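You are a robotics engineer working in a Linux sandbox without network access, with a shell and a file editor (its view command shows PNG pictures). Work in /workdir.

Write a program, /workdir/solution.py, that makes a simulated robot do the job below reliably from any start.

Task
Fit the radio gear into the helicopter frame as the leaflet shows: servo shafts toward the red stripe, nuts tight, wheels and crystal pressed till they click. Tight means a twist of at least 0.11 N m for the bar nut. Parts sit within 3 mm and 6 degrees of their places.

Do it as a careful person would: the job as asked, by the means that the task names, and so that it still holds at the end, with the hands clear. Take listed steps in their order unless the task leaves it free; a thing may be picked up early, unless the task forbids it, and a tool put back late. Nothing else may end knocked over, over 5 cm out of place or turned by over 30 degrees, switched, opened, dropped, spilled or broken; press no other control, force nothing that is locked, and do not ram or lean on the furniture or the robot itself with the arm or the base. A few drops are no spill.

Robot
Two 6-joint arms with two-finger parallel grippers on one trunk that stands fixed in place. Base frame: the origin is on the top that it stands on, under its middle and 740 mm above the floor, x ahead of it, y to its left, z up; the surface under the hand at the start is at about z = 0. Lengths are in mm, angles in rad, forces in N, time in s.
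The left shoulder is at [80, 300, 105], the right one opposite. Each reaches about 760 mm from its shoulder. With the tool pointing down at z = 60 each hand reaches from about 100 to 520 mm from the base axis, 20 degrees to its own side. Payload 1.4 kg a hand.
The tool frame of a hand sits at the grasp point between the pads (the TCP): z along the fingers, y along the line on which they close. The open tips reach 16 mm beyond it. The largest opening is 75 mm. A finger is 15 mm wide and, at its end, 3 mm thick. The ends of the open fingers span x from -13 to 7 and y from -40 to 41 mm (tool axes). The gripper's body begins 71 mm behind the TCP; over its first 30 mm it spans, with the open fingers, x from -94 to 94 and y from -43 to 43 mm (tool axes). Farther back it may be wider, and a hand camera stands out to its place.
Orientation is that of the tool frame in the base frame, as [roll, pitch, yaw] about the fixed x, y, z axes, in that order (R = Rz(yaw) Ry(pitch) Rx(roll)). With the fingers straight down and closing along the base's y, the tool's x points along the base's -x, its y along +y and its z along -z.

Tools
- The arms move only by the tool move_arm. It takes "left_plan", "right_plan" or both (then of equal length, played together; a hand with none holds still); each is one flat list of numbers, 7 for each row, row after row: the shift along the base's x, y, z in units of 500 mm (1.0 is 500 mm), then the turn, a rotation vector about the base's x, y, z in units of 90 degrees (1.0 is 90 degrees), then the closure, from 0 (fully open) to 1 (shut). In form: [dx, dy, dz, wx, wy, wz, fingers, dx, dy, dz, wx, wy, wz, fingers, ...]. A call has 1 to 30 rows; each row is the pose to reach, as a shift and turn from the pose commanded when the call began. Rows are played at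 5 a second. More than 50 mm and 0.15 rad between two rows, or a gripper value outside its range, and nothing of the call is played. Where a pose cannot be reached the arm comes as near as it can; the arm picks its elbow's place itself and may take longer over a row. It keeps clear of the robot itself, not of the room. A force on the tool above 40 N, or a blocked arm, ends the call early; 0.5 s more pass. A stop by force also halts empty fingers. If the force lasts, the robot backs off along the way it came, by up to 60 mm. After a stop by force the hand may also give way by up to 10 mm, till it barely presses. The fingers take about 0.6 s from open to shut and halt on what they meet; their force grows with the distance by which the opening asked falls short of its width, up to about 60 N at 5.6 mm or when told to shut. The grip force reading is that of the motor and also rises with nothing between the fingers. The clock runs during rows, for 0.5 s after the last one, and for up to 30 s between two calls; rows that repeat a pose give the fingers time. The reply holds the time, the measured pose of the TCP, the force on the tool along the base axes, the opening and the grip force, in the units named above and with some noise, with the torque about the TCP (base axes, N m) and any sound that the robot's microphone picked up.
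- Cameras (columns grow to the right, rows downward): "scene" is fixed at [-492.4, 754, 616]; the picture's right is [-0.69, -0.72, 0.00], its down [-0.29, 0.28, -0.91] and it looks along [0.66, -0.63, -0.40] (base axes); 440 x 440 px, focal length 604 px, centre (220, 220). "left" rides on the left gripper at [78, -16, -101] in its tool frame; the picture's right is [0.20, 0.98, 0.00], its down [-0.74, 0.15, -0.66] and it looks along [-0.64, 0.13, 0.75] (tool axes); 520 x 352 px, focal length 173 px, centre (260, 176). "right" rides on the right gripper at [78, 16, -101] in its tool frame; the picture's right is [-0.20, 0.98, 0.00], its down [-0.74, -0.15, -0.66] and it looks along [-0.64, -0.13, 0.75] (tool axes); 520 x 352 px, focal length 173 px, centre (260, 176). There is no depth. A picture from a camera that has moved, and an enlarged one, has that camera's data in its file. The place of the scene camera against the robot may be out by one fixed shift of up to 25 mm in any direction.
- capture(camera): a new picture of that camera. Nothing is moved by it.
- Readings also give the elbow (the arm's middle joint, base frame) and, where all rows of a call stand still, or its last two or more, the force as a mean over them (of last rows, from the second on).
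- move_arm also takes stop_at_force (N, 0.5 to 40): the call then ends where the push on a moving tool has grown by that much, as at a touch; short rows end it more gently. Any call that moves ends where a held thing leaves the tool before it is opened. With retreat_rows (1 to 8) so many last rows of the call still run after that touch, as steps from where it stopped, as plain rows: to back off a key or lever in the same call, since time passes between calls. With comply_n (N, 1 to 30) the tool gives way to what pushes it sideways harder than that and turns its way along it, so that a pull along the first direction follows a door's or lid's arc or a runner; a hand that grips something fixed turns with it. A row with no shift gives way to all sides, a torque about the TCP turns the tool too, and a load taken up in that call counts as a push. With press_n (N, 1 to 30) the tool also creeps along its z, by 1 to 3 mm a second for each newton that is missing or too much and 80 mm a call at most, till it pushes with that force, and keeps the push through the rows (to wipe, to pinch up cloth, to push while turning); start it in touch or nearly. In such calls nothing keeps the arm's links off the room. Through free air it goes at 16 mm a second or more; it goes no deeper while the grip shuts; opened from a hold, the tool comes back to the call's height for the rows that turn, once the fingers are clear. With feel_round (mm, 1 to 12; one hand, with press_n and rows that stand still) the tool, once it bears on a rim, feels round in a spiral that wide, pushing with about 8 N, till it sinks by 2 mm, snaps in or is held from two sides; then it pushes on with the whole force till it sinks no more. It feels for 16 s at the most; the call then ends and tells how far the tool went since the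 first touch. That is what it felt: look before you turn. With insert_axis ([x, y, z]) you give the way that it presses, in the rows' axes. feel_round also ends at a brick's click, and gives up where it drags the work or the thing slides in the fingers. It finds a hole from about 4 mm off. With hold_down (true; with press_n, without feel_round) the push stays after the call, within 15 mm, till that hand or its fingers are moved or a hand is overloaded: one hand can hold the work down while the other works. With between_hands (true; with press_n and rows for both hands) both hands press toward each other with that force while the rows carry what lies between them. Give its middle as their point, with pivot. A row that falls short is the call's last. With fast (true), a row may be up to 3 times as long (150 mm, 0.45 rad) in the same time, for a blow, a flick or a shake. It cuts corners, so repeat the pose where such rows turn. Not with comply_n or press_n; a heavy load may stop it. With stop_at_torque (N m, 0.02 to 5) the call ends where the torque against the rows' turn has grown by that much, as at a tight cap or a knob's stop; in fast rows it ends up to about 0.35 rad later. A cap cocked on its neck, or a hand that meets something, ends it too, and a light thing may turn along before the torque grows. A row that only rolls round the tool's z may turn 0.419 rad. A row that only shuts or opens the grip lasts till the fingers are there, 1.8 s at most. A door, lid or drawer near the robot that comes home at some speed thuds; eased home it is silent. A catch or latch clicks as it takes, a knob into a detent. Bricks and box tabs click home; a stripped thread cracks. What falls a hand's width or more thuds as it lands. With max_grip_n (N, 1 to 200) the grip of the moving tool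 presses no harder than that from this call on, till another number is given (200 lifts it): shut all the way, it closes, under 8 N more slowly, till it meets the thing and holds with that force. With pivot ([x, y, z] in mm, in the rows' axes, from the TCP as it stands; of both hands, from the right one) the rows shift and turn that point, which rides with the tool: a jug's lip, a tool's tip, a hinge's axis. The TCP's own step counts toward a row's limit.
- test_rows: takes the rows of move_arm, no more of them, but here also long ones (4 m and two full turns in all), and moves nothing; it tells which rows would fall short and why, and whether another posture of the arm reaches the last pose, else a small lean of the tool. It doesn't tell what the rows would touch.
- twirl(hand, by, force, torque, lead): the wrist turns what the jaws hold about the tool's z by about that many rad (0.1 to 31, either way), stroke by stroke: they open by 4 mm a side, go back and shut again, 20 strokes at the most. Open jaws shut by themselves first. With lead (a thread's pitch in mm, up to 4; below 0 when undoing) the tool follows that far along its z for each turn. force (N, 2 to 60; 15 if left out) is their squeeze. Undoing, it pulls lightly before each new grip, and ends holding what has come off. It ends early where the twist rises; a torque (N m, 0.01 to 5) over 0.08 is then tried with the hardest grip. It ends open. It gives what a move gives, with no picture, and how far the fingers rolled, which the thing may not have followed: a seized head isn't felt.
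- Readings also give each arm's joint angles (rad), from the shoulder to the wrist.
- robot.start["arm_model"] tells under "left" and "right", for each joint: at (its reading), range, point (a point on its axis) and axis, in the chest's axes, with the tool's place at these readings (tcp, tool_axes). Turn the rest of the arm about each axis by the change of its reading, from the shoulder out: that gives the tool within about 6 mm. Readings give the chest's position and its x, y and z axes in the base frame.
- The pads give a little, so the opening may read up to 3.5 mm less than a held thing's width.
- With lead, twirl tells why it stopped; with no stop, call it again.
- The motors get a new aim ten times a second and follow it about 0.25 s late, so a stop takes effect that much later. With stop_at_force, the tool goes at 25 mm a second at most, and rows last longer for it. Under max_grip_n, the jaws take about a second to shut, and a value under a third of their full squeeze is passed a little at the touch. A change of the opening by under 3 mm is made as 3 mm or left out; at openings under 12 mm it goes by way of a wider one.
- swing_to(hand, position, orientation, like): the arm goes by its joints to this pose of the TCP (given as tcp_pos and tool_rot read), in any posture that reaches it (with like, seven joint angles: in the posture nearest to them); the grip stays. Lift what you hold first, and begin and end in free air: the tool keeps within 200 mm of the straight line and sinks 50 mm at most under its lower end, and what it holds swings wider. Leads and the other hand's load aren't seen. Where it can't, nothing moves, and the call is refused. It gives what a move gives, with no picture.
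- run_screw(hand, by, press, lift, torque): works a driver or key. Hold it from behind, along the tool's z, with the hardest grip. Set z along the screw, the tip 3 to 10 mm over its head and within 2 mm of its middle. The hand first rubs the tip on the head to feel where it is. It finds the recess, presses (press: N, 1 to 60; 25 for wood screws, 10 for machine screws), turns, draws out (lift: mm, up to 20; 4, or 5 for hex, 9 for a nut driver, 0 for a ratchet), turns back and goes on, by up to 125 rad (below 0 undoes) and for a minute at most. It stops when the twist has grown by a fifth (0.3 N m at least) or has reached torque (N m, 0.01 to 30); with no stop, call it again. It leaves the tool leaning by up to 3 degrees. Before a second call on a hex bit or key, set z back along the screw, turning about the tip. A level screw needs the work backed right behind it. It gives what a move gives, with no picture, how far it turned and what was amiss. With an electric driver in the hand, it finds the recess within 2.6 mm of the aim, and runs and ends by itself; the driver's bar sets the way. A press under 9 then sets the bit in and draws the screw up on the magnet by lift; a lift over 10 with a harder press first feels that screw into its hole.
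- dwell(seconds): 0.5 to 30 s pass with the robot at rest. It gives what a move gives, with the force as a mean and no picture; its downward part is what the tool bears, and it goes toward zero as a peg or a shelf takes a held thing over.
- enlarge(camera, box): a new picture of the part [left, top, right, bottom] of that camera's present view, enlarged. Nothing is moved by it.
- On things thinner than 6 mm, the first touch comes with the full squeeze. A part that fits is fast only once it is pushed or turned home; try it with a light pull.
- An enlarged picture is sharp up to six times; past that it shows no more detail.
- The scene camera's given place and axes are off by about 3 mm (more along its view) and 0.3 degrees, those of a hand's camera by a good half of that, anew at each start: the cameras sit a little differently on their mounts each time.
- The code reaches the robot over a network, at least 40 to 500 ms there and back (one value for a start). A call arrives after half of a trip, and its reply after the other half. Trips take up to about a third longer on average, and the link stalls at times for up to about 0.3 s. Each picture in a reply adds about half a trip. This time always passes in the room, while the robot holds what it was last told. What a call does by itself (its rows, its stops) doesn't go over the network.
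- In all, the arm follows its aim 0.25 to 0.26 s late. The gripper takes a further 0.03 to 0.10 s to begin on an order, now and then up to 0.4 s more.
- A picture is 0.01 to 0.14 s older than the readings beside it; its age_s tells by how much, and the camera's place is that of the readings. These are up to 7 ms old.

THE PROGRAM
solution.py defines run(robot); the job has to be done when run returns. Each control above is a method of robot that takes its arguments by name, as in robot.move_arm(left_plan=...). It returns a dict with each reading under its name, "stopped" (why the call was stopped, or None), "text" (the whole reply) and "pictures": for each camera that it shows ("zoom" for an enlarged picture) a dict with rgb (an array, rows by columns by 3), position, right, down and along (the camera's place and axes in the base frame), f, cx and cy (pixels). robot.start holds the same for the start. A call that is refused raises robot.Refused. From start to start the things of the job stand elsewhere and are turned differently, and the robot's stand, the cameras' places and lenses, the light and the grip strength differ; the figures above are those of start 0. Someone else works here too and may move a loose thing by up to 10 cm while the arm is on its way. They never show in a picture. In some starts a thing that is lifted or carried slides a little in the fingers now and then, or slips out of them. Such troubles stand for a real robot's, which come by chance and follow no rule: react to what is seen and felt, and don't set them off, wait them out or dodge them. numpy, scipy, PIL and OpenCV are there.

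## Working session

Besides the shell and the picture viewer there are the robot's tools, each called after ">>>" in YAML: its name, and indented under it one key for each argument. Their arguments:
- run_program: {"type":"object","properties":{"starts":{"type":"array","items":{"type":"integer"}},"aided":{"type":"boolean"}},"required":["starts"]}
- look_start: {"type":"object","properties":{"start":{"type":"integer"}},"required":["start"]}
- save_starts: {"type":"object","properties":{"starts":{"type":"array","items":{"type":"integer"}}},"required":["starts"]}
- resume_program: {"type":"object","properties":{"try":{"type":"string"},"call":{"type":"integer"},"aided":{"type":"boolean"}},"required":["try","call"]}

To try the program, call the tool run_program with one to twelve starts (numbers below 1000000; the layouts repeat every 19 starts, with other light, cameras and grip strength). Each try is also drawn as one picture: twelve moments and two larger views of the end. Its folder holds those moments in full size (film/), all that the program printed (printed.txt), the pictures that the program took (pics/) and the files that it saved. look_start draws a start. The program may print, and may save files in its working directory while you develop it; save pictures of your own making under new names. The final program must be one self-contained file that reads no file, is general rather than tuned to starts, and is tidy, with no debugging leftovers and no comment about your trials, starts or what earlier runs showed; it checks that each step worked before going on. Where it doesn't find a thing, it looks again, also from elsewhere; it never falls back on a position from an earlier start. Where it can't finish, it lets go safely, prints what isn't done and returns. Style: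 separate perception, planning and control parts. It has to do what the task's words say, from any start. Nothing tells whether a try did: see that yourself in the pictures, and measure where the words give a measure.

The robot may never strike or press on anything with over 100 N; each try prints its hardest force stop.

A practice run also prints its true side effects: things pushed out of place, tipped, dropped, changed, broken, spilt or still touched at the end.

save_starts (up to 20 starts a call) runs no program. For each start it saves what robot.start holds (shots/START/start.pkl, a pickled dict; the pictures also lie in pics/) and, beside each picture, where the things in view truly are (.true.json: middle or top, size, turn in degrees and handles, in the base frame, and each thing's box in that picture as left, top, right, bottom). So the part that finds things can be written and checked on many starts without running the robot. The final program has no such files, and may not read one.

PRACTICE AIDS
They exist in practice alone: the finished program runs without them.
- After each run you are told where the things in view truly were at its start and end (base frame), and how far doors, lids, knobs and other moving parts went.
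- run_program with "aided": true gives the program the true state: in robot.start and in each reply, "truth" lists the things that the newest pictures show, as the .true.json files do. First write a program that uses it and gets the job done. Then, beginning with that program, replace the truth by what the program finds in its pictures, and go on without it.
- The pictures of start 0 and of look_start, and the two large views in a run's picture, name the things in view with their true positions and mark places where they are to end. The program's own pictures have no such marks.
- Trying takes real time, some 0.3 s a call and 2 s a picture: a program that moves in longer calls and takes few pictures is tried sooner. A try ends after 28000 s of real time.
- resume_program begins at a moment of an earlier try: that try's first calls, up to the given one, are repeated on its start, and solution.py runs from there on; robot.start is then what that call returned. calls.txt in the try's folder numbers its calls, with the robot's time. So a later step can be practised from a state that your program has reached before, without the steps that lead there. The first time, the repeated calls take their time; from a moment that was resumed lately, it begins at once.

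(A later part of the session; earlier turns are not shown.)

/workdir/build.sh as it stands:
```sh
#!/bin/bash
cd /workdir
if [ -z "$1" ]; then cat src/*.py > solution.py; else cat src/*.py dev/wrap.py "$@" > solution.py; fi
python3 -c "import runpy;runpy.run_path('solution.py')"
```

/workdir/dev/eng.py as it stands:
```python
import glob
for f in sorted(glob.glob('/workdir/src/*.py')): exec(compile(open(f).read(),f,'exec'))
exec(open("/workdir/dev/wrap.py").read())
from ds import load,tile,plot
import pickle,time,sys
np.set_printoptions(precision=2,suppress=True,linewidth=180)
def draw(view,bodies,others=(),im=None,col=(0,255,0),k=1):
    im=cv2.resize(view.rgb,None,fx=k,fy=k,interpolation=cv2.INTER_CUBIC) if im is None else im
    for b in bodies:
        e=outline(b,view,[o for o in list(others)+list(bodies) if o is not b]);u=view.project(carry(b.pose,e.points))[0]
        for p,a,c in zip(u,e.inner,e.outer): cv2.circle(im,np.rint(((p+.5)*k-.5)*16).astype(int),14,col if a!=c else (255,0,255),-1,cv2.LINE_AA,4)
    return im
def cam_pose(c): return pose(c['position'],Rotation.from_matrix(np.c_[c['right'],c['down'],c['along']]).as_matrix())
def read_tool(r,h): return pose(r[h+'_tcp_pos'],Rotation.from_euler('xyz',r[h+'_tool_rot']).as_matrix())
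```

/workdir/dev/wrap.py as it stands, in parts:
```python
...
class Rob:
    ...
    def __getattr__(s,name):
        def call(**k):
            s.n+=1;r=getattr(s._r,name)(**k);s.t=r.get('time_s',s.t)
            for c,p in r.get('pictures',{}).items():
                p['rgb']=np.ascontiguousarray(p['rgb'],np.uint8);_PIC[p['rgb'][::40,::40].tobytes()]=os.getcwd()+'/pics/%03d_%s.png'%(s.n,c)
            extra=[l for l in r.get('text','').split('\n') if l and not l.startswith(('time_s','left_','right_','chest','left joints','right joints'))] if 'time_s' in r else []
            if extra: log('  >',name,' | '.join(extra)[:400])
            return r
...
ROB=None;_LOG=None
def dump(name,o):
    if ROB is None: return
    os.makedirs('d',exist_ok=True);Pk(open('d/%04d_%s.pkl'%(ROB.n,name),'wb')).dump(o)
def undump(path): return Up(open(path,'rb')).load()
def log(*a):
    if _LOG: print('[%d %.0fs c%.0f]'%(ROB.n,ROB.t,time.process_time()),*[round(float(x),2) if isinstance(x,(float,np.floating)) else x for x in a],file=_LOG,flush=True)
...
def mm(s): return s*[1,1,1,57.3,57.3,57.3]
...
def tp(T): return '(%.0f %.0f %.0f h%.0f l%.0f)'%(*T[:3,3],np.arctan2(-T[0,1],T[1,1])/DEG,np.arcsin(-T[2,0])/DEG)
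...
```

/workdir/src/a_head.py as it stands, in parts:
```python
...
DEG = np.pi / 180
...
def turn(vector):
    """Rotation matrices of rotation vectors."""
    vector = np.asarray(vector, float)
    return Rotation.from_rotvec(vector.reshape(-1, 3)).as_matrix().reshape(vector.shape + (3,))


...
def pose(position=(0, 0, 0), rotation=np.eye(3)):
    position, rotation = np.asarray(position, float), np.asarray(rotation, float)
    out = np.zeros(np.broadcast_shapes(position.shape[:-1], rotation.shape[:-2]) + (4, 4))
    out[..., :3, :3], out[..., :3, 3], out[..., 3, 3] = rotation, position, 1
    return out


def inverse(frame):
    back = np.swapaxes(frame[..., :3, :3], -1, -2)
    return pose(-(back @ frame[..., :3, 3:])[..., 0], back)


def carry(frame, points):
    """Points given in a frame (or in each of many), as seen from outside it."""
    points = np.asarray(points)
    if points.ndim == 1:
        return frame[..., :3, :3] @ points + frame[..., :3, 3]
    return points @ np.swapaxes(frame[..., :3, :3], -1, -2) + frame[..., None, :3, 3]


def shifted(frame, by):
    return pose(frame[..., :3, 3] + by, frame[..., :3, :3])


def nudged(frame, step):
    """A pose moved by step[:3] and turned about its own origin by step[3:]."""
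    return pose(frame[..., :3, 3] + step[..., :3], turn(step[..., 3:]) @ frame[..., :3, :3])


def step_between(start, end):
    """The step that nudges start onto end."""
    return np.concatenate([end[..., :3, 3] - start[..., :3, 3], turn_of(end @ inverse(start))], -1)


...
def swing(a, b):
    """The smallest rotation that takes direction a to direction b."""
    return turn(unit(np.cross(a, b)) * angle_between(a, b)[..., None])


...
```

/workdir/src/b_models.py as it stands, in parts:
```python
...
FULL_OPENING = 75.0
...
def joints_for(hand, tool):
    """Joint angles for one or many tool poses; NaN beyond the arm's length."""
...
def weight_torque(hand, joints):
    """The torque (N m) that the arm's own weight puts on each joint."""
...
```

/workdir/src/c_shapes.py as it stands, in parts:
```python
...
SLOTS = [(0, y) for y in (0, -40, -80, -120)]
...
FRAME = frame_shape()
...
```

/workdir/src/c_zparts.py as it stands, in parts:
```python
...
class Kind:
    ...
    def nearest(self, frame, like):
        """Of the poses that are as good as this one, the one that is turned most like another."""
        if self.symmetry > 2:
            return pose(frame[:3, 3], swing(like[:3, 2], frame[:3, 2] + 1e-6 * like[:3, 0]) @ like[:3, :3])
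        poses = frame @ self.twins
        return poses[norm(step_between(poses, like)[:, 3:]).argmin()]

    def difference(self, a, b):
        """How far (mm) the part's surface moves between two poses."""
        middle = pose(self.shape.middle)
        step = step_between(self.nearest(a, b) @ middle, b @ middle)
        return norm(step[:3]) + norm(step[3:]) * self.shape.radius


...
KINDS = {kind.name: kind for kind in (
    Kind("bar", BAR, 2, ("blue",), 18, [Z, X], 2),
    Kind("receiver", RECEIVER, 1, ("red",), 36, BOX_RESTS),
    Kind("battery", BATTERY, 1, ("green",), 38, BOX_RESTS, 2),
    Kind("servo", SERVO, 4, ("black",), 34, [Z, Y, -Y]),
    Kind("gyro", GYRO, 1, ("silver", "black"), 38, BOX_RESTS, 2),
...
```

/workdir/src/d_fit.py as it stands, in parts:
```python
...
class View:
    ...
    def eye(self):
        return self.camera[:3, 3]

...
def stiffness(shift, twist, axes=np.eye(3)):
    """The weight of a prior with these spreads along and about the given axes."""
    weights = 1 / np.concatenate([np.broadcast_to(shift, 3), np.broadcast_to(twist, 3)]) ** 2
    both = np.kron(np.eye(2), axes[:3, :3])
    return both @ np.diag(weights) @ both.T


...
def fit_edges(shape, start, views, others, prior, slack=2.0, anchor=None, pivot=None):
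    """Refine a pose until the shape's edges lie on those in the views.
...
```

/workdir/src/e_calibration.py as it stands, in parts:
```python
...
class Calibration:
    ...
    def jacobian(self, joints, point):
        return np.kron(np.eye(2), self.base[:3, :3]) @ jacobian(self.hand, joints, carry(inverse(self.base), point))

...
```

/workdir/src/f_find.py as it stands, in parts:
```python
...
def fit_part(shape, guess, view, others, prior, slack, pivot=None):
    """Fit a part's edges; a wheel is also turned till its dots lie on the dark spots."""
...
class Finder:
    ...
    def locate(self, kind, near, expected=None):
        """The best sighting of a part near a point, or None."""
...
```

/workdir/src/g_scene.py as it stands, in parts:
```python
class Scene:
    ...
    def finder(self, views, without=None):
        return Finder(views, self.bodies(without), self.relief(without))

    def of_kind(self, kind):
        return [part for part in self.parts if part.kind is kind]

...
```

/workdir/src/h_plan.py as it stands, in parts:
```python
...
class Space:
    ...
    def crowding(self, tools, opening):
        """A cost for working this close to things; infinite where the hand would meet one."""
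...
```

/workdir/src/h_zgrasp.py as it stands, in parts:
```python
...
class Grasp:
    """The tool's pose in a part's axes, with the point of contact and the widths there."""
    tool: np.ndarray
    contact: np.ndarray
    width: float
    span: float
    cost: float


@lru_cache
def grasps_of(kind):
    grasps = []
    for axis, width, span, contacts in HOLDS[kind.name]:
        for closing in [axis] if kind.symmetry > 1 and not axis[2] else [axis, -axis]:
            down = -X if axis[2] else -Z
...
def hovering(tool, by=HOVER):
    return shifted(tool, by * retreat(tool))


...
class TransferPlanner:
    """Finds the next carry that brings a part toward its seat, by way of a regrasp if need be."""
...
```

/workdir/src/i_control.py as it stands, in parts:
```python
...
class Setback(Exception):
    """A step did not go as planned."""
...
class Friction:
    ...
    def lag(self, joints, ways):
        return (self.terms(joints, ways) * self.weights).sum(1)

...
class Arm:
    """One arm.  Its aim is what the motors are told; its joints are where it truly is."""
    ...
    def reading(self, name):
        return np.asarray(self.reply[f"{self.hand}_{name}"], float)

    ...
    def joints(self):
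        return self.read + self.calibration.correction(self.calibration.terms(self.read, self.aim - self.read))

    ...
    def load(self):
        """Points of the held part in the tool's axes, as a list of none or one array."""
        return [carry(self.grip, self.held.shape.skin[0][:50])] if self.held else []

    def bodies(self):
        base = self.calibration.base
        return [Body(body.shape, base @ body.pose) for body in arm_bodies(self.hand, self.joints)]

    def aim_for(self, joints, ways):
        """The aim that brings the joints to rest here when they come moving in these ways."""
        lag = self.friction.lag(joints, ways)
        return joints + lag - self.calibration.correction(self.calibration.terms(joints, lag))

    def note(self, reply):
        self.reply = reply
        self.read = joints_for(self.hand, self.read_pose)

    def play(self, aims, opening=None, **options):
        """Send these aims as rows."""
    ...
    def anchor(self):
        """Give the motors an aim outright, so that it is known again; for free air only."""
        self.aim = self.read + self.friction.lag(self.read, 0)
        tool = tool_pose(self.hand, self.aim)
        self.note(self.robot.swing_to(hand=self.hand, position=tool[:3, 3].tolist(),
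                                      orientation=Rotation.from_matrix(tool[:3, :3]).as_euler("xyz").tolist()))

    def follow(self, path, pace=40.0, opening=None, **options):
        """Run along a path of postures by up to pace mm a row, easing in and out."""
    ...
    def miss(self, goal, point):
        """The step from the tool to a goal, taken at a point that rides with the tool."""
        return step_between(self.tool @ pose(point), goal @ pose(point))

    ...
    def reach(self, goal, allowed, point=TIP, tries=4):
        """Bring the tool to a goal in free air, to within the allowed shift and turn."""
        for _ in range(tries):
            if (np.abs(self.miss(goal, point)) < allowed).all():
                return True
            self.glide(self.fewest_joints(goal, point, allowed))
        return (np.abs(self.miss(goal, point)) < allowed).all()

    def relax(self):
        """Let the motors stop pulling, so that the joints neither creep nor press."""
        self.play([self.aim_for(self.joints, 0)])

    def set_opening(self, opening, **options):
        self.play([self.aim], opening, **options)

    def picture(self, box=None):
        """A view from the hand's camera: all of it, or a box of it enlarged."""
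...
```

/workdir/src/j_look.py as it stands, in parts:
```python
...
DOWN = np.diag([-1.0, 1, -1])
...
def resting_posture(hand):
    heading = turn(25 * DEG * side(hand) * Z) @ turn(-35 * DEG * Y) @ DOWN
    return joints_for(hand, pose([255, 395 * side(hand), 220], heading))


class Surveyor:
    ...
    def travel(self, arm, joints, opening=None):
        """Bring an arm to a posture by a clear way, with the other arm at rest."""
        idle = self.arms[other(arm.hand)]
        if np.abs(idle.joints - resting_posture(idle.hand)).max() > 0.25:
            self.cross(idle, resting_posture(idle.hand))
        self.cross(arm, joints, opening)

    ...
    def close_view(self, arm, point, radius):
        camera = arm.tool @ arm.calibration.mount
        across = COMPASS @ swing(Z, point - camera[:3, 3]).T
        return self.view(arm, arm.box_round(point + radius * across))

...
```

```bash
cd /workdir; cat > src/k_handle.py <<'E'
# ======================================================================================
# The job: taking hold of parts and setting them down
# ======================================================================================

GRIP_FORCE = 30.0


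def tolerance(across, up, tilt, yaw):
    return np.array([across, across, up, tilt * DEG, tilt * DEG, yaw * DEG])


class Handler(Surveyor):
    """Finds parts, takes them in a grasp that suits their seat, and watches that they stay held."""

    def plan(self, part, seat, shunned=()):
        spaces = {hand: self.space(arm, part) for hand, arm in self.arms.items()}
        calibrations = {hand: arm.calibration for hand, arm in self.arms.items()}
        return TransferPlanner(part, calibrations, spaces, shunned).plan(seat)

    def check_part(self, arm, part, views=()):
        """Look closely at a loose part from where the arm is; gives the view, or None if it is not there."""
        view = self.close_view(arm, part.middle, 1.15 * part.shape.radius + 8)
        sighting = self.scene.finder([*views, view], part).locate(part.kind, part.middle, part.pose)
        if not (sighting and sighting.sure):
            return None
        part.pose = part.kind.nearest(sighting.pose, part.pose)
        return view

    def pick(self, part, transfer):
        arm, grasp = self.arms[transfer.hand], transfer.grasp
        part.pose = transfer.start
        space = self.space(arm, part)
        opening = min(((grasp.span + extra) for extra in (22, 15, 9)),
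                      key=lambda o: space.crowding(part.pose @ grasp.tool, o) - 0.03 * o + (o > FULL_OPENING))
        self.travel(arm, arm.calibration.joints(hovering(part.pose @ grasp.tool)), max(opening, 50))
        if not self.check_part(arm, part) or part.kind.difference(part.pose, transfer.start) > 10:
            raise Setback("the part is not where it was")
        tool = part.pose @ grasp.tool
        arm.set_opening(opening)
        arm.reach(hovering(tool), tolerance(3, 10, 3, 3))
        arm.reach(tool, tolerance(1.5, 1.2, 1.5, 2), tries=3)
        arm.relax(0, max_grip_n=GRIP_FORCE)
        arm.held, arm.grip = part, grasp.closed_on(inverse(arm.tool) @ part.pose)
        arm.straight(hovering(arm.tool))
        self.check_grip(arm)
        return arm

    def check_grip(self, arm):
        """See how the held part sits in the fingers."""
        part = arm.held
        view = self.close_view(arm, carry(arm.tool @ arm.grip, part.shape.middle), part.shape.radius + 4)
        prior = stiffness([1.5, 0.3, 1.5], [0.01, 0.06, 0.01], arm.tool)
        fit = fit_part(part.shape, part.pose, view, self.scene.bodies(part), prior, 1.5, carry(inverse(arm.grip), 11 * Z))
        arm.grip = inverse(arm.tool) @ fit.pose
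        return fit

    def frame_drift(self, arm, point):
        """Where the frame appears to be, from this posture and near this point."""
        view = self.close_view(arm, point, 80)
        fit = fit_edges(FRAME, np.eye(4), [view], self.scene.bodies()[1:], stiffness(1.5, 0.006), 1.5, pivot=point)
        return fit

    def release(self, arm, extra=10):
        arm.held.pose = arm.tool @ arm.grip
        arm.held = None
        arm.relax(arm.opening + extra)
        arm.straight(hovering(arm.tool))


E
python3 - <<'E'
import re
p='/workdir/src/i_control.py';s=open(p).read()
s=s.replace('''    def relax(self):
        """Let the motors stop pulling, so that the joints neither creep nor press."""
        self.play([self.aim_for(self.joints, 0)])
''','''    def straight(self, goal, pace=10.0, **options):
        """Move the tool along a straight line."""
        start = self.tool
        path = self.calibration.joints(nudged(start, np.linspace(0, step_between(start, goal), 6)))
        self.follow(path[np.isfinite(path).all(1)], pace, **options)

    def relax(self, opening=None, **options):
        """Let the motors stop pulling, so that the joints neither creep nor press."""
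        self.play([self.read + self.friction.lag(self.read, 0)], opening, **options)
''')
open(p,'w').write(s)
p='/workdir/src/h_zgrasp.py';s=open(p).read()
s=s.replace('''    span: float
    cost: float

''','''    span: float
    cost: float

    def closed_on(self, grip):
        """A part's pose in the tool's axes once the fingers have squared and centred it."""
        squared = swing(grip[:3, :3] @ self.tool[:3, 1], Y) @ grip[:3, :3]
        return pose(carry(grip, self.contact) * [1, 0, 1], squared) @ pose(-self.contact)

''',1)
open(p,'w').write(s)
E
cat >> dev/wrap.py <<'E'
_fp=fit_part
def _cg(f):
    def g(S,arm,*a,**k):
        g0=arm.grip;r=f(S,arm,*a,**k);log('grip',arm.held.kind.name,'w %.1f'%arm.opening,mm(step_between(g0@pose(arm.held.shape.middle),arm.held.kind.nearest(arm.grip,g0)@pose(arm.held.shape.middle))),getattr(r,'support',r),getattr(r,'count',''));return r
    return g
Handler.check_grip=_cg(Handler.check_grip)
def resume(path):
    S=undump(path)
    for arm in S.arms.values(): arm.note(ROB.dwell(seconds=0.5))
    return S
def state(arm,tag=''): log(tag,tp(arm.tool),'F',arm.reading('wrist_force'),'M',arm.reading('moment'),'w',arm.opening,arm.reading('finger_force'),'lag',np.rint(1e3*(arm.aim-arm.read)))
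E
cat > dev/m3.py <<'E'
@harness
def run(robot):
    S=resume('/workdir/runs/014_start0/d/0096_state.pkl')
    for part,(x,y) in zip(S.scene.of_kind(KINDS['servo']),SLOTS):
        seat=pose((x,y,28.5));tr=S.plan(part,seat);arm=S.pick(part,tr);state(arm)
        entry=shifted(seat,26*Z)
        S.travel(arm,arm.calibration.joints(shifted(entry,15*Z)@inverse(arm.grip)))
        for k in range(3):
            S.check_grip(arm);f=S.frame_drift(arm,entry[:3,3]);log('drift',mm(step_between(entry,f.pose@entry)),f.support,f.count)
            goal=f.pose@entry@inverse(arm.grip);pt=arm.grip[:3,3]
            log('miss',mm(arm.miss(goal,pt)))
            if k<2: arm.reach(goal,tolerance(0.3,1.2,1,0.6),pt,6);arm.relax();log('miss',mm(arm.miss(goal,pt)))
        for k in range(5):
            arm.straight(shifted(goal,-5*(k+1)*Z),3,comply_n=30);state(arm);log('miss',mm(arm.miss(goal,pt)))
        S.check_grip(arm)
        S.release(arm);part.seat=seat;S.check_part(arm,part)
        f=S.frame_drift(arm,entry[:3,3]);log('drift',mm(step_between(entry,f.pose@entry)),f.support,f.count)
        dump('state',S)
E
./build.sh dev/m3.py; tail -3 runs/014_start0/calls.txt | cut -c1-200
```

```text
94 182.8 s move_arm
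95 183.3 s enlarge
96 184.2 s enlarge
```

>>> resume_program:
  try: "014_start0"
  call: 96

```text
start 0: the program ran to its end; ended at 224 s after 19 calls; force stops 0; side effects: radio servo2 is still touched; picture: runs/015_start0/film.png
truly, at the start (base frame, mm): servo middle [410.0, -132.0, 34.0], turned -90.0 degrees; servo middle [437.0, -197.0, 34.0], turned -63.0 degrees; servo middle [309.0, -137.0, 34.0], turned -57.0 degrees; servo middle [320.0, -192.0, 34.0], turned -90.0 degrees; clamp bar middle [255.0, 63.0, 20.0], turned -90.0 degrees; clamp bar middle [163.0, 70.0, 20.0], turned 92.0 degrees; flight battery middle [235.0, 282.0, 27.0], turned -23.0 degrees; silver gyro middle [410.0, 278.0, 29.0], turned -90.0 degrees; red receiver middle [301.0, 262.0, 23.0], turned 167.0 degrees; bar nut middle [255.0, -57.0, 18.0], turned -90.0 degrees; bar nut middle [201.0, -104.0, 18.0], turned 119.0 degrees; servo wheel middle [250.0, -112.0, 17.0], turned -90.0 degrees; servo wheel middle [250.0, -167.0, 17.0], turned -90.0 degrees; servo wheel middle [148.0, -126.0, 5.0], turned 153.0 degrees; servo wheel middle [105.0, -38.0, 5.0], turned 30.0 degrees; receiver crystal middle [376.0, 237.0, 15.0], turned -108.0 degrees
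truly, at the end (base frame, mm): servo middle [410.0, -132.0, 33.0], turned -90.0 degrees; servo middle [437.0, -197.0, 33.0], turned -63.0 degrees; servo middle [378.0, 69.0, 73.0], turned -90.0 degrees; clamp bar middle [163.0, 70.0, 20.0], turned 92.0 degrees; flight battery middle [235.0, 282.0, 26.0], turned -23.0 degrees; silver gyro middle [410.0, 278.0, 29.0], turned -90.0 degrees; red receiver middle [301.0, 262.0, 23.0], turned 167.0 degrees; bar nut middle [201.0, -104.0, 17.0], turned 119.0 degrees; servo wheel middle [250.0, -112.0, 17.0], turned -90.0 degrees; servo wheel middle [250.0, -167.0, 17.0], turned -90.0 degrees; servo wheel middle [148.0, -126.0, 5.0], turned 153.0 degrees; servo wheel middle [105.0, -38.0, 5.0], turned 30.0 degrees; receiver crystal middle [376.0, 237.0, 15.0], turned -108.0 degrees; helicopter frame middle [380.0, 68.0, 45.0], turned -90.0 degrees; radio board middle [310.0, 68.0, 9.0], turned -90.0 degrees; radio leaflet middle [580.0, 65.0, 133.0], turned -92.0 degrees
me_s',s.t)
             ~~~~~~~~~~~~~~~~~~^^^^^
    return self._answer()
           ~~~~~~~~~~~~^^
Refused: row 1 steps farther than a row can; nothing moved
```

```bash
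cd /workdir; d=$(ls -d runs/* | tail -1); echo $d; cut -c1-190 $d/log.txt; ls $d/pics | head -8
```

```text
runs/015_start0
[2 188s c1] plan servo ('right', True, np.float64(0.92), [0.0, 0.0, 30.5], 20, '(-74 -208 53 h33 l22)', '(-4 0 69 h-0 l22)', '(0.0 0.0 28.5 y0.0 t0.0)')
[5 196s c1] locate servo 1 (-71.1 -205.1 33.6 y33.1 t0.0) sup 0.81 agr 0.82 sh 1.00 m 0.96 True
[7 202s c1]    glide r [   7   33   98 -128   17   10] err [ 2.2 -7.3  4.4 -3.6 -0.1  1.3] [-0.5  0.5  0.9]
[10 205s c1] grip servo w 19.1 [-0.11 -0.06 -0.78  0.05  0.71  0.24] 0.77 98
[10 205s c1]  (-73 -209 84 h33 l23) F [-0.7  0.5 -2.5] M [ 0.05 -0.05  0.02] w 19.1 28.5 lag [  3. -23. -20.  14.  -0.   2.]
[12 209s c1] grip servo w 19.1 [-0.98 -0.11  0.91 -0.29 -0.88  0.18] 0.69 77
[13 209s c1] drift [-1.2  -0.09 -0.23  0.04  0.12 -0.06] 0.85 563
[13 209s c1] miss [-1.8   0.38 -4.25  0.4   0.39 -0.11]
[14 213s c1]    glide r [ 0  7  3  0 -7  5] err [ 0.8  1.3 13.   0.7  4.2 -6.9] [-1.4 -2.8 -4.1]
[15 216s c1]    glide r [  0   0 -14   0  -2   7] err [-1.3  3.2  6.   2.9 -4.1  5.5] [-1.2 -1.3 -3.3]
[16 218s c1]    glide r [  0   0 -11   0   0 -10] err [-1.1 -1.8 11.5 -1.5 -1.4 -4.7] [-1.  -1.9 -2.3]
[17 220s c1]    glide r [ 0  0 -9  0  0  8] err [-0.1  0.4  8.8 -0.4  0.3 -4.2] [-0.9 -1.6 -2.6]
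[18 223s c1]    glide r [ 0 -2 -7  0  0  6] err [ 0.8 11.3 -2.2 -0.7  1.1  1.9] [ 0.2  0.6 -4.5]
[19 223s c1] Traceback (most recent call last):
  File "solution.py", line 2048, in run
    try: main(ROB)
         ~~~~^^^^^
  File "solution.py", line 2081, in run
    if k<2: arm.reach(goal,tolerance(0.3,1.2,1,0.6),pt,6);arm.relax();log('miss',mm(arm.miss(goal,pt)))
            ~~~~~~~~~^^^^^^^^^^^^^^^^^^^^^^^^^^^^^^^^^^^^
  File "solution.py", line 1677, in reach
    self.glide(self.fewest_joints(goal, point, allowed))
    ~~~~~~~~~~^^^^^^^^^^^^^^^^^^^^^^^^^^^^^^^^^^^^^^^^^^
  File "solution.py", line 2054, in _g
    q=s.joints;_glide(s,target,*a,**k);e=s.joints-target
               ~~~~~~^^^^^^^^^^^^^^^^^
  File "solution.py", line 1669, in glide
    self.play(rows + [end] * 2, comply_n=30)
    ~~~~~~~~~^^^^^^^^^^^^^^^^^^^^^^^^^^^^^^^
  File "solution.py", line 1600, in play
    self.note(self.robot.move_arm(**{f"{self.hand}_plan": rows.ravel().tolist()}, **options))
              ~~~~~~~~~~~~~~~~~~~^^^^^^^^^^^^^^^^^^^^^^^^^^^^^^^^^^^^^^^^^^^^^^^^^^^^^^^^^^^
  File "solution.py", line 2000, in call
    s.n+=1;r=getattr(s._r,name)(**k);s.t=r.get('time_s',s.t)
             ~~~~~~~~~~~~~~~~~~^^^^^
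    return self._answer()
           ~~~~~~~~~~~~^^
Refused: row 1 steps farther than a row can; nothing moved

[19 223s c1] end
121_zoom.json
121_zoom.png
127_zoom.json
127_zoom.png
133_zoom.json
133_zoom.png
135_zoom.json
135_zoom.png
```

```bash
cd /workdir; cat dev/x2.py dev/x3.py; sed -n 1,56p dev/x0.py | cut -c1-220; tail -20 runs/015_start0/calls.txt | tr '\n' ';'; ls runs/014_start0/pics | tail -3; cat runs/012_start4/printed.txt | head -60 | cut -c1-200
```

```text
def run(robot):
    A=Arm(robot,'right');B=Arm(robot,'left');rng=np.random.default_rng(1)
    for a,y in((A,-300),(B,300)): a.move([350,y,190],Ry(-25)@DOWN)
    jmove(B,ik('left',np.array([260,380,220.]),Rz(20)@Ry(-35)@DOWN))
    q0=ik('right',np.array([400,-10,160.]),Rz(20)@Ry(-25)@DOWN);jmove(A,q0)
    b=np.array([7,20,21,15,14,15])*1e-3;out=[]
    def sw(q):
        p,R=fk('right',q);r=robot.swing_to(hand='right',position=p.tolist(),orientation=Rot.from_matrix(R).as_euler('xyz').tolist());A.cp,A.cR=p,R;return r
    for name,kw in (('plain',{}),('swing',None),('comply',dict(comply_n=30)),('stop',dict(stop_at_force=40)),('torque',dict(stop_at_torque=5)),('pivot',dict(pivot=[0,0,0]))):
        sw(q0);amp=.025;n=3
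        for s in (np.array([1,1,-1,1,1,1]),):
            for k in range(11):
                t=q0+rng.normal(size=6)*.003;lo=t-s*(amp+b);hi=t+s*b
                if kw is None: sw(lo);r=sw(hi)
                else: play(A,[lo]*2,**kw);r=play(A,[lo+(hi-lo)*(i+1)/n for i in range(n)]+[hi]*2,**kw)
                out.append((name,s[0],hi,r))
    pickle.dump(out,open('rep.pkl','wb'))
def run(robot):
    A=Arm(robot,'right');B=Arm(robot,'left');rng=np.random.default_rng(1)
    for a,y in((A,-300),(B,300)): a.move([350,y,190],Ry(-25)@DOWN)
    jmove(B,ik('left',np.array([260,380,220.]),Rz(20)@Ry(-35)@DOWN))
    q0=ik('right',np.array([400,-10,160.]),Rz(20)@Ry(-25)@DOWN);jmove(A,q0)
    q0=ik('right',A.p,A.R)-[.003,0,0,0,0,0];out=[];E=np.eye(6)*1e-3
    def rec(name,q,r): out.append((name,q,r,{k:v for k,v in robot.capture(camera='right')['pictures']['right'].items() if k!='rgb'}))
    for k in range(8): rec('same',q0,play(A,[q0]*2))
    for k in range(8): q=q0+E[1]*8*(-1)**k;rec('j2 1row',q,play(A,[q]))
    for k in range(8): q=q0+E[1]*8*(-1)**k;rec('j2 hold',q,play(A,[q]*4))
    for k in range(8): q=q0+E[1]*8*(-1)**k;rec('j2 fast',q,play(A,[q]*4,fast=True))
    for k in range(8): q=q0+E[1]*8*(-1)**k;rec('j2 ramp',q,play(A,[q0+(q-q0)*t for t in np.linspace(-1,1,9)[1:]]+[q]))
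    for k in range(16): q=q0+E[0]*(k-8)*.4;rec('j1 stair',q,play(A,[q]*2))
    for k in range(12): q=q0+E[5]*(k-6)*1.;rec('j6 stair',q,play(A,[q]*2))
    for k in range(6):
        q=q0+E[1]*8*(-1)**k;p,R=fk('right',q);r=robot.swing_to(hand='right',position=p.tolist(),orientation=Rot.from_matrix(R).as_euler('xyz').tolist());A.cp,A.cR=p,R;rec('swing',q,r)
    for k in range(4): rec('same2',q0,play(A,[q0]*2))
    pickle.dump(out,open('rep.pkl','wb'))
import numpy as np, time, pickle, os
from scipy.spatial.transform import Rotation as Rot
DOWN=np.diag([-1.,1,-1])
def Rz(a): return Rot.from_rotvec([0,0,np.radians(a)]).as_matrix()
def Ry(a): return Rot.from_rotvec([0,np.radians(a),0]).as_matrix()
def Rx(a): return Rot.from_rotvec([np.radians(a),0,0]).as_matrix()
LOG=[]
class Arm:
    def __init__(s,robot,h):
        s.r=robot;s.h=h;s.upd(robot.start);s.cp=s.p.copy();s.cR=s.R.copy();s.g=0.
    def upd(s,r):
        s.last=r
        s.p=np.array(r[s.h+'_tcp_pos']);s.R=Rot.from_euler('xyz',r[s.h+'_tool_rot']).as_matrix()
        s.q=np.array(r[s.h+'_joint angles']);s.F=np.array(r[s.h+'_wrist_force'])
    def move(s,p=None,R=None,g=None,step=40,astep=.14,hold=0,**kw):
        p=s.cp if p is None else np.array(p,float);R=s.cR if R is None else R;g=s.g if g is None else g
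        d=p-s.cp;w=Rot.from_matrix(R@s.cR.T).as_rotvec()
        n=max(1,int(np.ceil(max(np.linalg.norm(d)/step,np.linalg.norm(w)/astep))))
        rows=[]
        for i in list(range(1,n+1))+[n]*hold: rows+=list(d*i/n/500)+list(w*i/n/(np.pi/2))+[g]
        t=time.time()
        r=s.r.move_arm(**{s.h+'_plan':[float(x) for x in rows]},**kw)
        s.dt=time.time()-t
        s.cp=p;s.cR=R;s.g=g;s.upd(r)
        LOG.append(('move',s.h,p,R,g,r))
        return r
    def show(s,tag=''):
        print(tag,s.h,'t',s.last['time_s'],'real %.2f'%s.dt,'cmd',np.round(s.cp,1),'err',np.round(s.p-s.cp,1),'rot',np.round(np.degrees(Rot.from_matrix(s.R@s.cR.T).as_rotvec()),2),'F',s.F,'w',s.last[s.h+'_width'],s.last[
    def cap(s,cam=None,box=None):
        t=time.time()
        cam=cam or s.h
        r=s.r.capture(camera=cam) if box is None else s.r.enlarge(camera=cam,box=box)
        s.dt=time.time()-t
        LOG.append(('pic',cam,box,r,s.last))
        return r
def save():
    pickle.dump(LOG,open('log.pkl','wb'))
def jmove(A,q1,g=None,hold=1):
    h=A.h;q0=ik(h,A.cp,A.cR);g=A.g if g is None else g
    N=1
    while True:
        path=[fk(h,q0+(q1-q0)*i/N) for i in range(N+1)]
        if all(np.linalg.norm(a[0]-b[0])<45 and Rot.from_matrix(a[1]@b[1].T).magnitude()<.14 for a,b in zip(path,path[1:])): break
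        N+=1
    path=path[1:]+path[-1:]*hold
    while path:
        part,path=path[:20],path[20:];rows=[]
        for pp,RR in part: rows+=list((pp-A.cp)/500)+list(Rot.from_matrix(RR@A.cR.T).as_rotvec()/(np.pi/2))+[g]
        r=A.r.move_arm(**{h+'_plan':[float(x) for x in rows]})
        A.cp,A.cR=part[-1];A.g=g;A.upd(r);LOG.append(('move',h,A.cp,A.cR,g,r))
        if r['stopped']: print(r['stopped']);break
def play(A,Q,g=None,**kw):
    rows=[];g=A.g if g is None else g
    for q in Q:
        pp,RR=fk(A.h,q);rows+=list((pp-A.cp)/500)+list(Rot.from_matrix(RR@A.cR.T).as_rotvec()/(np.pi/2))+[g]
    r=A.r.move_arm(**{A.h+'_plan':[float(x) for x in rows]},**kw);A.cp,A.cR=pp,RR;A.upd(r);return r
95 183.3 s enlarge;96 184.2 s enlarge;97 186.1 s dwell;98 187.6 s dwell;99 192.1 s move_arm;100 195.7 s move_arm;101 196.2 s enlarge;102 198.1 s move_arm;103 201.8 s move_arm;104 203.0 s move_arm;105 205.2 s move_arm;106 205.7 s enlarge;107 209.2 s move_arm;108 209.7 s enlarge;109 210.5 s enlarge;110 213.2 s move_arm;111 215.6 s move_arm;112 218.0 s move_arm;113 220.5 s move_arm;114 223.0 s move_arm;119_zoom.png
120_zoom.json
120_zoom.png
```

```bash
cd /workdir; python3 - <<'E'
import pickle,numpy as np
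np.set_printoptions(precision=1,suppress=True,linewidth=160)
for h,n,q,w,l in pickle.load(open('runs/015_start0/fr.pkl','rb')): print(n,(q*1e3).round(),w,l*1e3)
import sys;sys.path.insert(0,'dev')
from eng import *
for r in ('011_start4','012_start4'):
  print(r)
  for e in pickle.load(open(f'runs/{r}/rep.pkl','rb')):
    if r[2]=='1': name,_,hi,rr=e
    else: name,hi,rr,_=e
    if name in('comply','swing','pivot','stop'): print(name,(hi-joints_for('right',read_tool(rr,'right')))*1e3)
E
```

```text
7 [ 600. -101. 2210.  584.    0.   33.] [ 1.  1.  1. -1.  1.  1.] [  5.1  18.8   9.9 -12.5  13.1  10.8]
14 [ 912.  756.  887. 1224.  306.  878.] [ 0.  1.  1.  0. -1.  1.] [ -1.2  40.4  -2.7   0.8 -17.1  17.3]
15 [ 912.  757.  878. 1227.  299.  889.] [ 0.  0.  1.  0. -1.  1.] [ -0.1   0.9  -0.1  -1.2 -12.6   9. ]
16 [ 911.  755.  879. 1226.  299.  872.] [ 0.  0.  1.  0.  0. -1.] [-0.3  5.5 -7.9  3.   1.2 -7.8]
17 [ 910.  756.  879. 1225.  300.  879.] [0. 0. 1. 0. 0. 1.] [-0.8  3.5 -8.3  1.9 -0.4 16.1]
18 [ 910.  766.  869. 1225.  301.  887.] [0. 1. 1. 0. 0. 1.] [-1.2 30.  -0.6  2.2 -1.2 11.6]
011_start4Traceback (most recent call last):
  File "<stdin>", line 11, in <module>
  File "/workdir/dev/eng.py", line 14, in read_tool
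    def read_tool(r,h): return pose(r[h+'_tcp_pos'],Rotation.from_euler('xyz',r[h+'_tool_rot']).as_matrix())
                                    ~^^^^^^^^^^^^^^
KeyError: 'right_tcp_pos'
```

```bash
cd /workdir; python3 - <<'E'
import sys;sys.path.insert(0,'dev')
from eng import *
np.set_printoptions(precision=1)
for f in sorted(glob.glob('runs/01[012]*/rep.pkl')):
  L=pickle.load(open(f,'rb'));print(f,len(L),{e[0] for e in L if isinstance(e[0],str)})
  for e in L:
    if isinstance(e[0],str) and e[0] in('comply','swing') and np.isscalar(e[1]):
        name,_,hi,rr=e;print(name,(hi-joints_for('right',read_tool(rr,'right')))*1e3)
print(hi,weight_torque('right',hi),weight_torque('right',np.array([ 912.,756,887,1224,306,878])/1e3),weight_torque('right',np.array([600.,-101,2210,584,0,33])/1e3))
E
```

```text
runs/010_start3/rep.pkl 84 {'d', 'b', 'f', 'c', 'e', 'a'}
runs/010_start4/rep.pkl 84 {'d', 'b', 'f', 'c', 'e', 'a'}
runs/011_start4/rep.pkl 78 {'j6 stair', 'swing', 'same', 'j2 hold', 'j2 ramp', 'j2 fast', 'j1 stair', 'j2 1row', 'same2'}
runs/012_start4/rep.pkl 66 {'stop', 'swing', 'comply', 'torque', 'plain', 'pivot'}
swing [  7.5  26.8 -23.   24.2  20.8  16. ]
swing [  8.8  29.4 -30.6  26.6  23.6  18.4]
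swing [  6.4  30.9 -31.2  25.9  19.8  16.8]
swing [  6.3  32.  -34.2  27.6  20.5  18.3]
swing [  8.4  23.2 -17.   21.5  24.3  20.6]
swing [  5.2  22.7 -18.1  22.6  19.3  17.6]
swing [  8.7  28.7 -25.6  27.4  21.4  20.7]
swing [  8.4  25.4 -22.6  23.7  21.5  19.5]
swing [  6.1  27.1 -23.7  25.8  22.8  17.2]
swing [  7.2  25.9 -25.3  24.5  21.9  19.1]
swing [  7.5  22.2 -15.8  19.   18.8  17.7]
comply [  5.7  22.6 -21.3  18.3  17.5  13.8]
comply [  5.8  21.3 -25.3  18.7  16.8   9.3]
comply [  5.1  17.4 -18.5  13.   15.   11.4]
comply [  6.4  19.6 -19.1  13.9  15.    8.9]
comply [  5.7  21.7 -23.8  16.3  16.7   7.8]
comply [  6.5  24.9 -27.9  21.7  15.    9.2]
comply [  6.5  21.8 -21.1  18.2  17.2  12.5]
comply [  6.7  22.9 -22.3  20.   15.7  10.7]
comply [  7.5  20.8 -19.3  15.1  16.2  15.1]
comply [  6.1  21.4 -19.8  16.3  14.   10. ]
comply [  6.   24.1 -28.1  19.9  17.5  14.8]
[0.7 0.5 1.1 1.2 0.2 0.4] [ 0.   9.8  5.7  0.6 -0.1  0. ] [ 0.  11.5  5.6  0.4 -0.1 -0. ] [ 0.   4.8  5.7  0.7  0.  -0. ]
```

```bash
cd /workdir; python3 - <<'E'
import sys;sys.path.insert(0,'dev')
from eng import *
np.set_printoptions(precision=2)
ims=[]
for f in ('runs/007_start0','runs/007_start5'):
  try: L=pickle.load(open(f+'/log.pkl','rb'))
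  except Exception as e: print(e,glob.glob('runs/007*'));continue
  D=[]
  for e in L:
    if e[0]=='move' and e[1]=='right':
        r=e[5];T=read_tool(r,'right');q=joints_for('right',T);a=joints_for('right',pose(e[2],e[3]))
        J=jacobian('right',q,T[:3,3]);tau=J.T@np.r_[np.array(r['right_wrist_force'])/1e3,r['right_moment']]
        D.append(np.r_[(a-q)*1e3,tau])
  D=np.array(D);print(f,len(D));print(D[:14])
L=pickle.load(open('runs/011_start4/rep.pkl','rb'))
for name,a,r,_ in L[:12]+L[40:68:2]:
    T=read_tool(r,'right');q=joints_for('right',T);J=jacobian('right',q,T[:3,3]);F=r.get('right_mean force',r['right_wrist_force'])
    print(name,((a-q)*1e3).round(1),J.T@np.r_[np.array(F)/1e3,r['right_moment']],F,r['right_moment'])
print(r['text'])
E
```

```text
[Errno 2] No such file or directory: 'runs/007_start0/log.pkl' ['runs/007_start1', 'runs/007_start16', 'runs/007_start9', 'runs/007_start17', 'runs/007_start10', 'runs/007_start2', 'runs/007_start13', 'runs/007_start15', 'runs/007_start11', 'runs/007_start5', 'runs/007_start7', 'runs/007_start12']
runs/007_start5 12
[[  5.92  -8.28  22.05 -36.97  17.67  14.92  -0.17  -0.51  -0.98  -0.49   0.09  -0.06]
 [ -8.54  -1.04  18.22  11.38 -15.58 -12.81   0.14  -0.21  -0.21   0.03  -0.12   0.05]
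 [  2.33  16.6  -21.39  16.83  17.01 -26.55  -0.41   0.71   1.46   0.99  -0.13   0.23]
 [  2.09  10.74 -12.95   8.19  15.6  -18.65  -0.43   0.73   1.2    0.74  -0.09   0.17]
 [  3.89  18.96 -25.62 -10.78  19.85  18.66  -0.16   0.73   1.24   0.99  -0.09   0.13]
 [ -6.42  15.75  16.16 -16.98  -9.76  14.36   0.04  -0.48  -0.52  -0.26   0.05  -0.09]
 [ -4.43 -31.49  15.38  16.38 -15.6   13.85  -0.01  -0.4   -1.24  -1.07  -0.08   0.18]
 [ -3.94 -19.56  16.18  12.36  13.88  13.04   0.09  -0.45  -1.33  -1.04  -0.15   0.13]
 [-10.17  -2.28  15.41 -15.68 -18.36 -18.    -0.17  -0.16  -0.57  -0.3   -0.01   0.08]
 [ -1.2   12.78 -18.06  -5.62 -17.09 -19.92   0.57   0.48   1.12   0.7   -0.03  -0.06]
 [ -5.07  13.81 -17.03 -16.7   13.7   14.58   1.02   0.37   1.05   0.8   -0.29  -0.17]
 [ -1.9    2.1    9.29  -0.43  16.92 -18.5    0.    -0.05  -0.36  -0.25  -0.02   0.03]]
same [-1.9  2.6 -5.   1.9 -1.3 -0.9] [ 0.16 -0.88 -1.36 -0.91 -0.09  0.09] [2.2, 2.4, 2.5] [0.04, 0.03, -0.01]
same [-2.8  1.1 -4.3  0.4 -1.7  0.7] [ 0.05 -0.55 -0.96 -0.67 -0.02  0.  ] [1.93, 1.69, 1.72] [-0.01, 0.04, 0.04]
same [-2.8  1.9 -6.4  1.7 -1.7  0.7] [ 0.06 -0.43 -0.88 -0.67 -0.02  0.03] [1.87, 1.76, 1.4] [-0.01, 0.02, 0.01]
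same [-2.5  0.5 -4.2 -0.9 -0.9  0.7] [-0.02 -0.45 -0.92 -0.7  -0.02  0.02] [2.13, 1.69, 1.48] [0.01, 0.05, 0.03]
same [-2.5  1.3 -5.7 -0.1 -0.9  0.7] [ 0.12 -0.57 -0.97 -0.68 -0.06  0.06] [1.74, 1.87, 1.73] [0.01, 0.04, 0.0]
same [-2.5  1.4 -6.3  0.3 -0.9  0.7] [ 0.09 -0.51 -0.87 -0.61 -0.05  0.02] [1.63, 1.58, 1.55] [0.01, 0.03, 0.03]
same [-2.4  3.5 -9.8  1.7 -0.9  0.8] [-0.03 -0.44 -0.78 -0.54  0.03  0.06] [1.59, 1.39, 1.41] [-0.03, 0.02, -0.04]
same [ -3.1   3.4 -10.    1.2  -3.1   0. ] [ 0.06 -0.46 -0.75 -0.5  -0.    0.05] [1.34, 1.38, 1.42] [-0.03, 0.02, -0.02]
j2 1row [-2.1 10.3 -9.4  0.6 -3.1 -1. ] [ 0.07 -0.24 -0.37 -0.25 -0.03  0.01] [0.6, 0.7, 0.7] [0.0, 0.01, 0.01]
j2 1row [ -1.7  -4.9 -10.9   1.5  -3.   -0.7] [ 0.01  0.22  0.13  0.   -0.04  0.01] [0.1, 0.1, -0.5] [0.02, 0.03, 0.01]
j2 1row [ -1.6  10.8 -11.    1.8  -2.9  -0.5] [-0.03 -0.24 -0.23 -0.09 -0.01  0.02] [0.2, 0.1, 0.6] [0.03, 0.02, -0.01]
j2 1row [ -1.2  -4.7 -10.9   1.2  -2.8  -0.2] [ 0.15  0.43  0.37  0.12 -0.07  0.03] [-0.5, 0.1, -1.1] [0.01, -0.01, -0.02]
j1 stair [-3.   2.  -2.8  2.  -2.9 -0.6] [-0.04 -0.51 -0.71 -0.44  0.03  0.02] [1.2, 0.9, 1.4] [0.0, -0.01, 0.0]
j1 stair [-2.   2.4 -3.9  2.6 -2.8 -0.4] [ 0.2  -0.09 -0.33 -0.29 -0.06  0.03] [0.6, 1.1, 0.4] [-0.02, 0.0, 0.0]
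j1 stair [-1.6  1.4 -2.5  0.6 -1.3 -0.9] [-0.13  0.23 -0.13 -0.29  0.07 -0.01] [1.2, 0.6, -0.4] [-0.01, -0.02, 0.01]
j1 stair [-1.3  1.  -2.2 -0.1 -3.4 -1.6] [ 0.39 -0.16 -0.24 -0.15 -0.14  0.07] [-0.2, 1.1, 0.5] [-0.01, 0.01, -0.03]
j1 stair [-0.9  1.6 -3.   0.4 -2.8 -0.1] [ 0.14 -0.03  0.1   0.12 -0.07  0.01] [-0.6, -0.1, 0.0] [0.01, 0.01, 0.0]
j1 stair [-0.1  1.6 -3.   0.4 -2.8 -0.1] [ 0.25  0.16 -0.23 -0.36 -0.13  0.05] [0.8, 1.4, -0.2] [0.03, 0.02, 0.01]
j1 stair [ 0.3  1.6 -3.   0.4 -2.9 -0.4] [ 0.15 -0.2  -0.44 -0.36 -0.03  0.02] [0.8, 1.1, 0.6] [-0.01, -0.03, 0.01]
j1 stair [ 1.1  1.6 -3.   0.4 -2.9 -0.4] [-0.22  0.03 -0.08 -0.1   0.1  -0.03] [0.7, -0.1, 0.0] [-0.02, -0.01, 0.01]
j6 stair [-0.1  1.9 -3.8  1.  -2.9 -6.2] [ 0.04 -0.04  0.16  0.22 -0.01 -0.05] [-0.6, -0.5, 0.1] [-0.03, 0.03, 0.04]
j6 stair [ 0.7  1.4 -2.7  0.4 -2.5 -3.5] [-0.53 -0.01 -0.01 -0.01  0.2  -0.05] [0.8, -0.9, 0.0] [0.01, -0.01, 0.0]
j6 stair [ 1.3  1.7 -3.2  0.7 -2.3 -1. ] [ 0.16 -0.2  -0.17 -0.05 -0.05 -0.02] [-0.1, 0.3, 0.5] [-0.01, 0.0, 0.03]
j6 stair [ 1.4  2.1 -4.2  1.3 -2.3  1.2] [-0.03 -0.24 -0.24 -0.1  -0.02  0.06] [0.2, 0.2, 0.6] [0.03, 0.02, -0.04]
j6 stair [ 0.8  2.1 -4.3  1.2 -2.5  2.6] [-0.14 -0.23 -0.19 -0.07  0.06 -0.02] [0.3, -0.2, 0.5] [0.01, -0.02, 0.01]
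j6 stair [ 0.3  2.5 -4.8  1.3 -2.7  4.1] [-0.27 -0.28 -0.26 -0.1   0.11 -0.02] [0.6, -0.3, 0.7] [0.0, 0.0, 0.0]
time_s: 149.2
left_tcp_pos: [258.7, 378.5, 219.8]
left_tool_rot: [-3.136, 0.616, -2.78]
left_wrist_force: [-0.3, -0.6, 0.6]
left_moment: [0.01, -0.02, 0.05]
left_width: 74.9
left_finger_force: 0.1
left_joint angles: [-0.387, -0.541, 0.0, 1.901, 1.168, 1.552, -0.021]
left_elbow: [-47.0, 256.1, 331.0]
right_tcp_pos: [392.2, -16.1, 157.0]
right_tool_rot: [3.138, 0.419, -2.78]
right_wrist_force: [0.6, -0.3, 0.7]
right_moment: [0.0, 0.0, 0.0]
right_width: 74.9
right_finger_force: 0.1
right_joint angles: [0.728, 0.454, 0.0, 1.145, 1.147, 1.714, 0.337]
right_elbow: [160.9, -208.9, 342.0]
right joints allow a turn about the tool's z of: [1.745, -2.443]
chest position: [0.0, -0.1, 104.9]
chest axes: [[1.0, 0.0, 0.0], [0.0, 1.0, 0.0], [0.0, 0.0, 1.0]]
```

```bash
cd /workdir; python3 - <<'E'
p='/workdir/dev/wrap.py';s=open(p).read()
s=s.replace("""_PIC[p['rgb'][::40,::40].tobytes()]=os.getcwd()+'/pics/%03d_%s.png'%(s.n,c)""","""os.makedirs('d',exist_ok=True);f=_PIC[p['rgb'][::40,::40].tobytes()]=os.getcwd()+'/d/%04d.png'%s.n;cv2.imwrite(f,p['rgb'][...,::-1],[cv2.IMWRITE_PNG_COMPRESSION,1])""")
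s=s.replace("    S=undump(path)\n","    S=undump(path);ROB.n=int(os.path.basename(path)[:4])\n")
open(p,'w').write(s)
E
cat > dev/m4.py <<'E'
@harness
def run(robot):
    A=Arm(robot,'right');B=Arm(robot,'left');out=[]
    for arm in (A,B):
        raised = nudged(arm.tool, np.array([-50, 0, 80, 0, -25 * DEG, 0]));arm.follow(np.linspace(arm.joints, arm.calibration.joints(raised), 5))
    B.follow(np.linspace(B.joints,resting_posture('left'),9))
    def rec(tag): A.picture();out.append((tag,robot.t,A.aim.copy(),A.read.copy()))
    for P,R in (([430,0,160.],turn(20*DEG*Z)@turn(-25*DEG*Y)@DOWN),([300,-120,170.],turn(20*DEG*Z)@turn(-10*DEG*Y)@DOWN)):
        q0=joints_for('right',pose(P,R));A.follow(np.linspace(A.joints,q0,9));A.anchor()
        for s in np.array([[1,1,-1,1,1,1],[-1,-1,1,-1,-1,-1]]):
            A.play(np.linspace(A.aim,q0-s*.05,5),comply_n=30)
            A.play(list(np.linspace(A.aim,q0,12))+[q0],comply_n=30);rec('slow');A.note(robot.dwell(seconds=12));rec('creep')
            for k in range(8): A.play([A.aim+s*np.array([1.5,3,3,3,3,3])*1e-3],comply_n=30);rec('stair')
            for n in (3,3,6,6,12,12):
                A.play(list(np.linspace(A.aim,q0-s*.06,3))+list(np.linspace(q0-s*.06,q0,n+1))+[q0]*2,comply_n=30);rec('run%d'%n)
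    pickle.dump(out,open('rep.pkl','wb'))
E
./build.sh dev/m4.py; df -h /workdir | tail -1
```

```text
/dev/vda        252G  3.2G   78G   4% /
```

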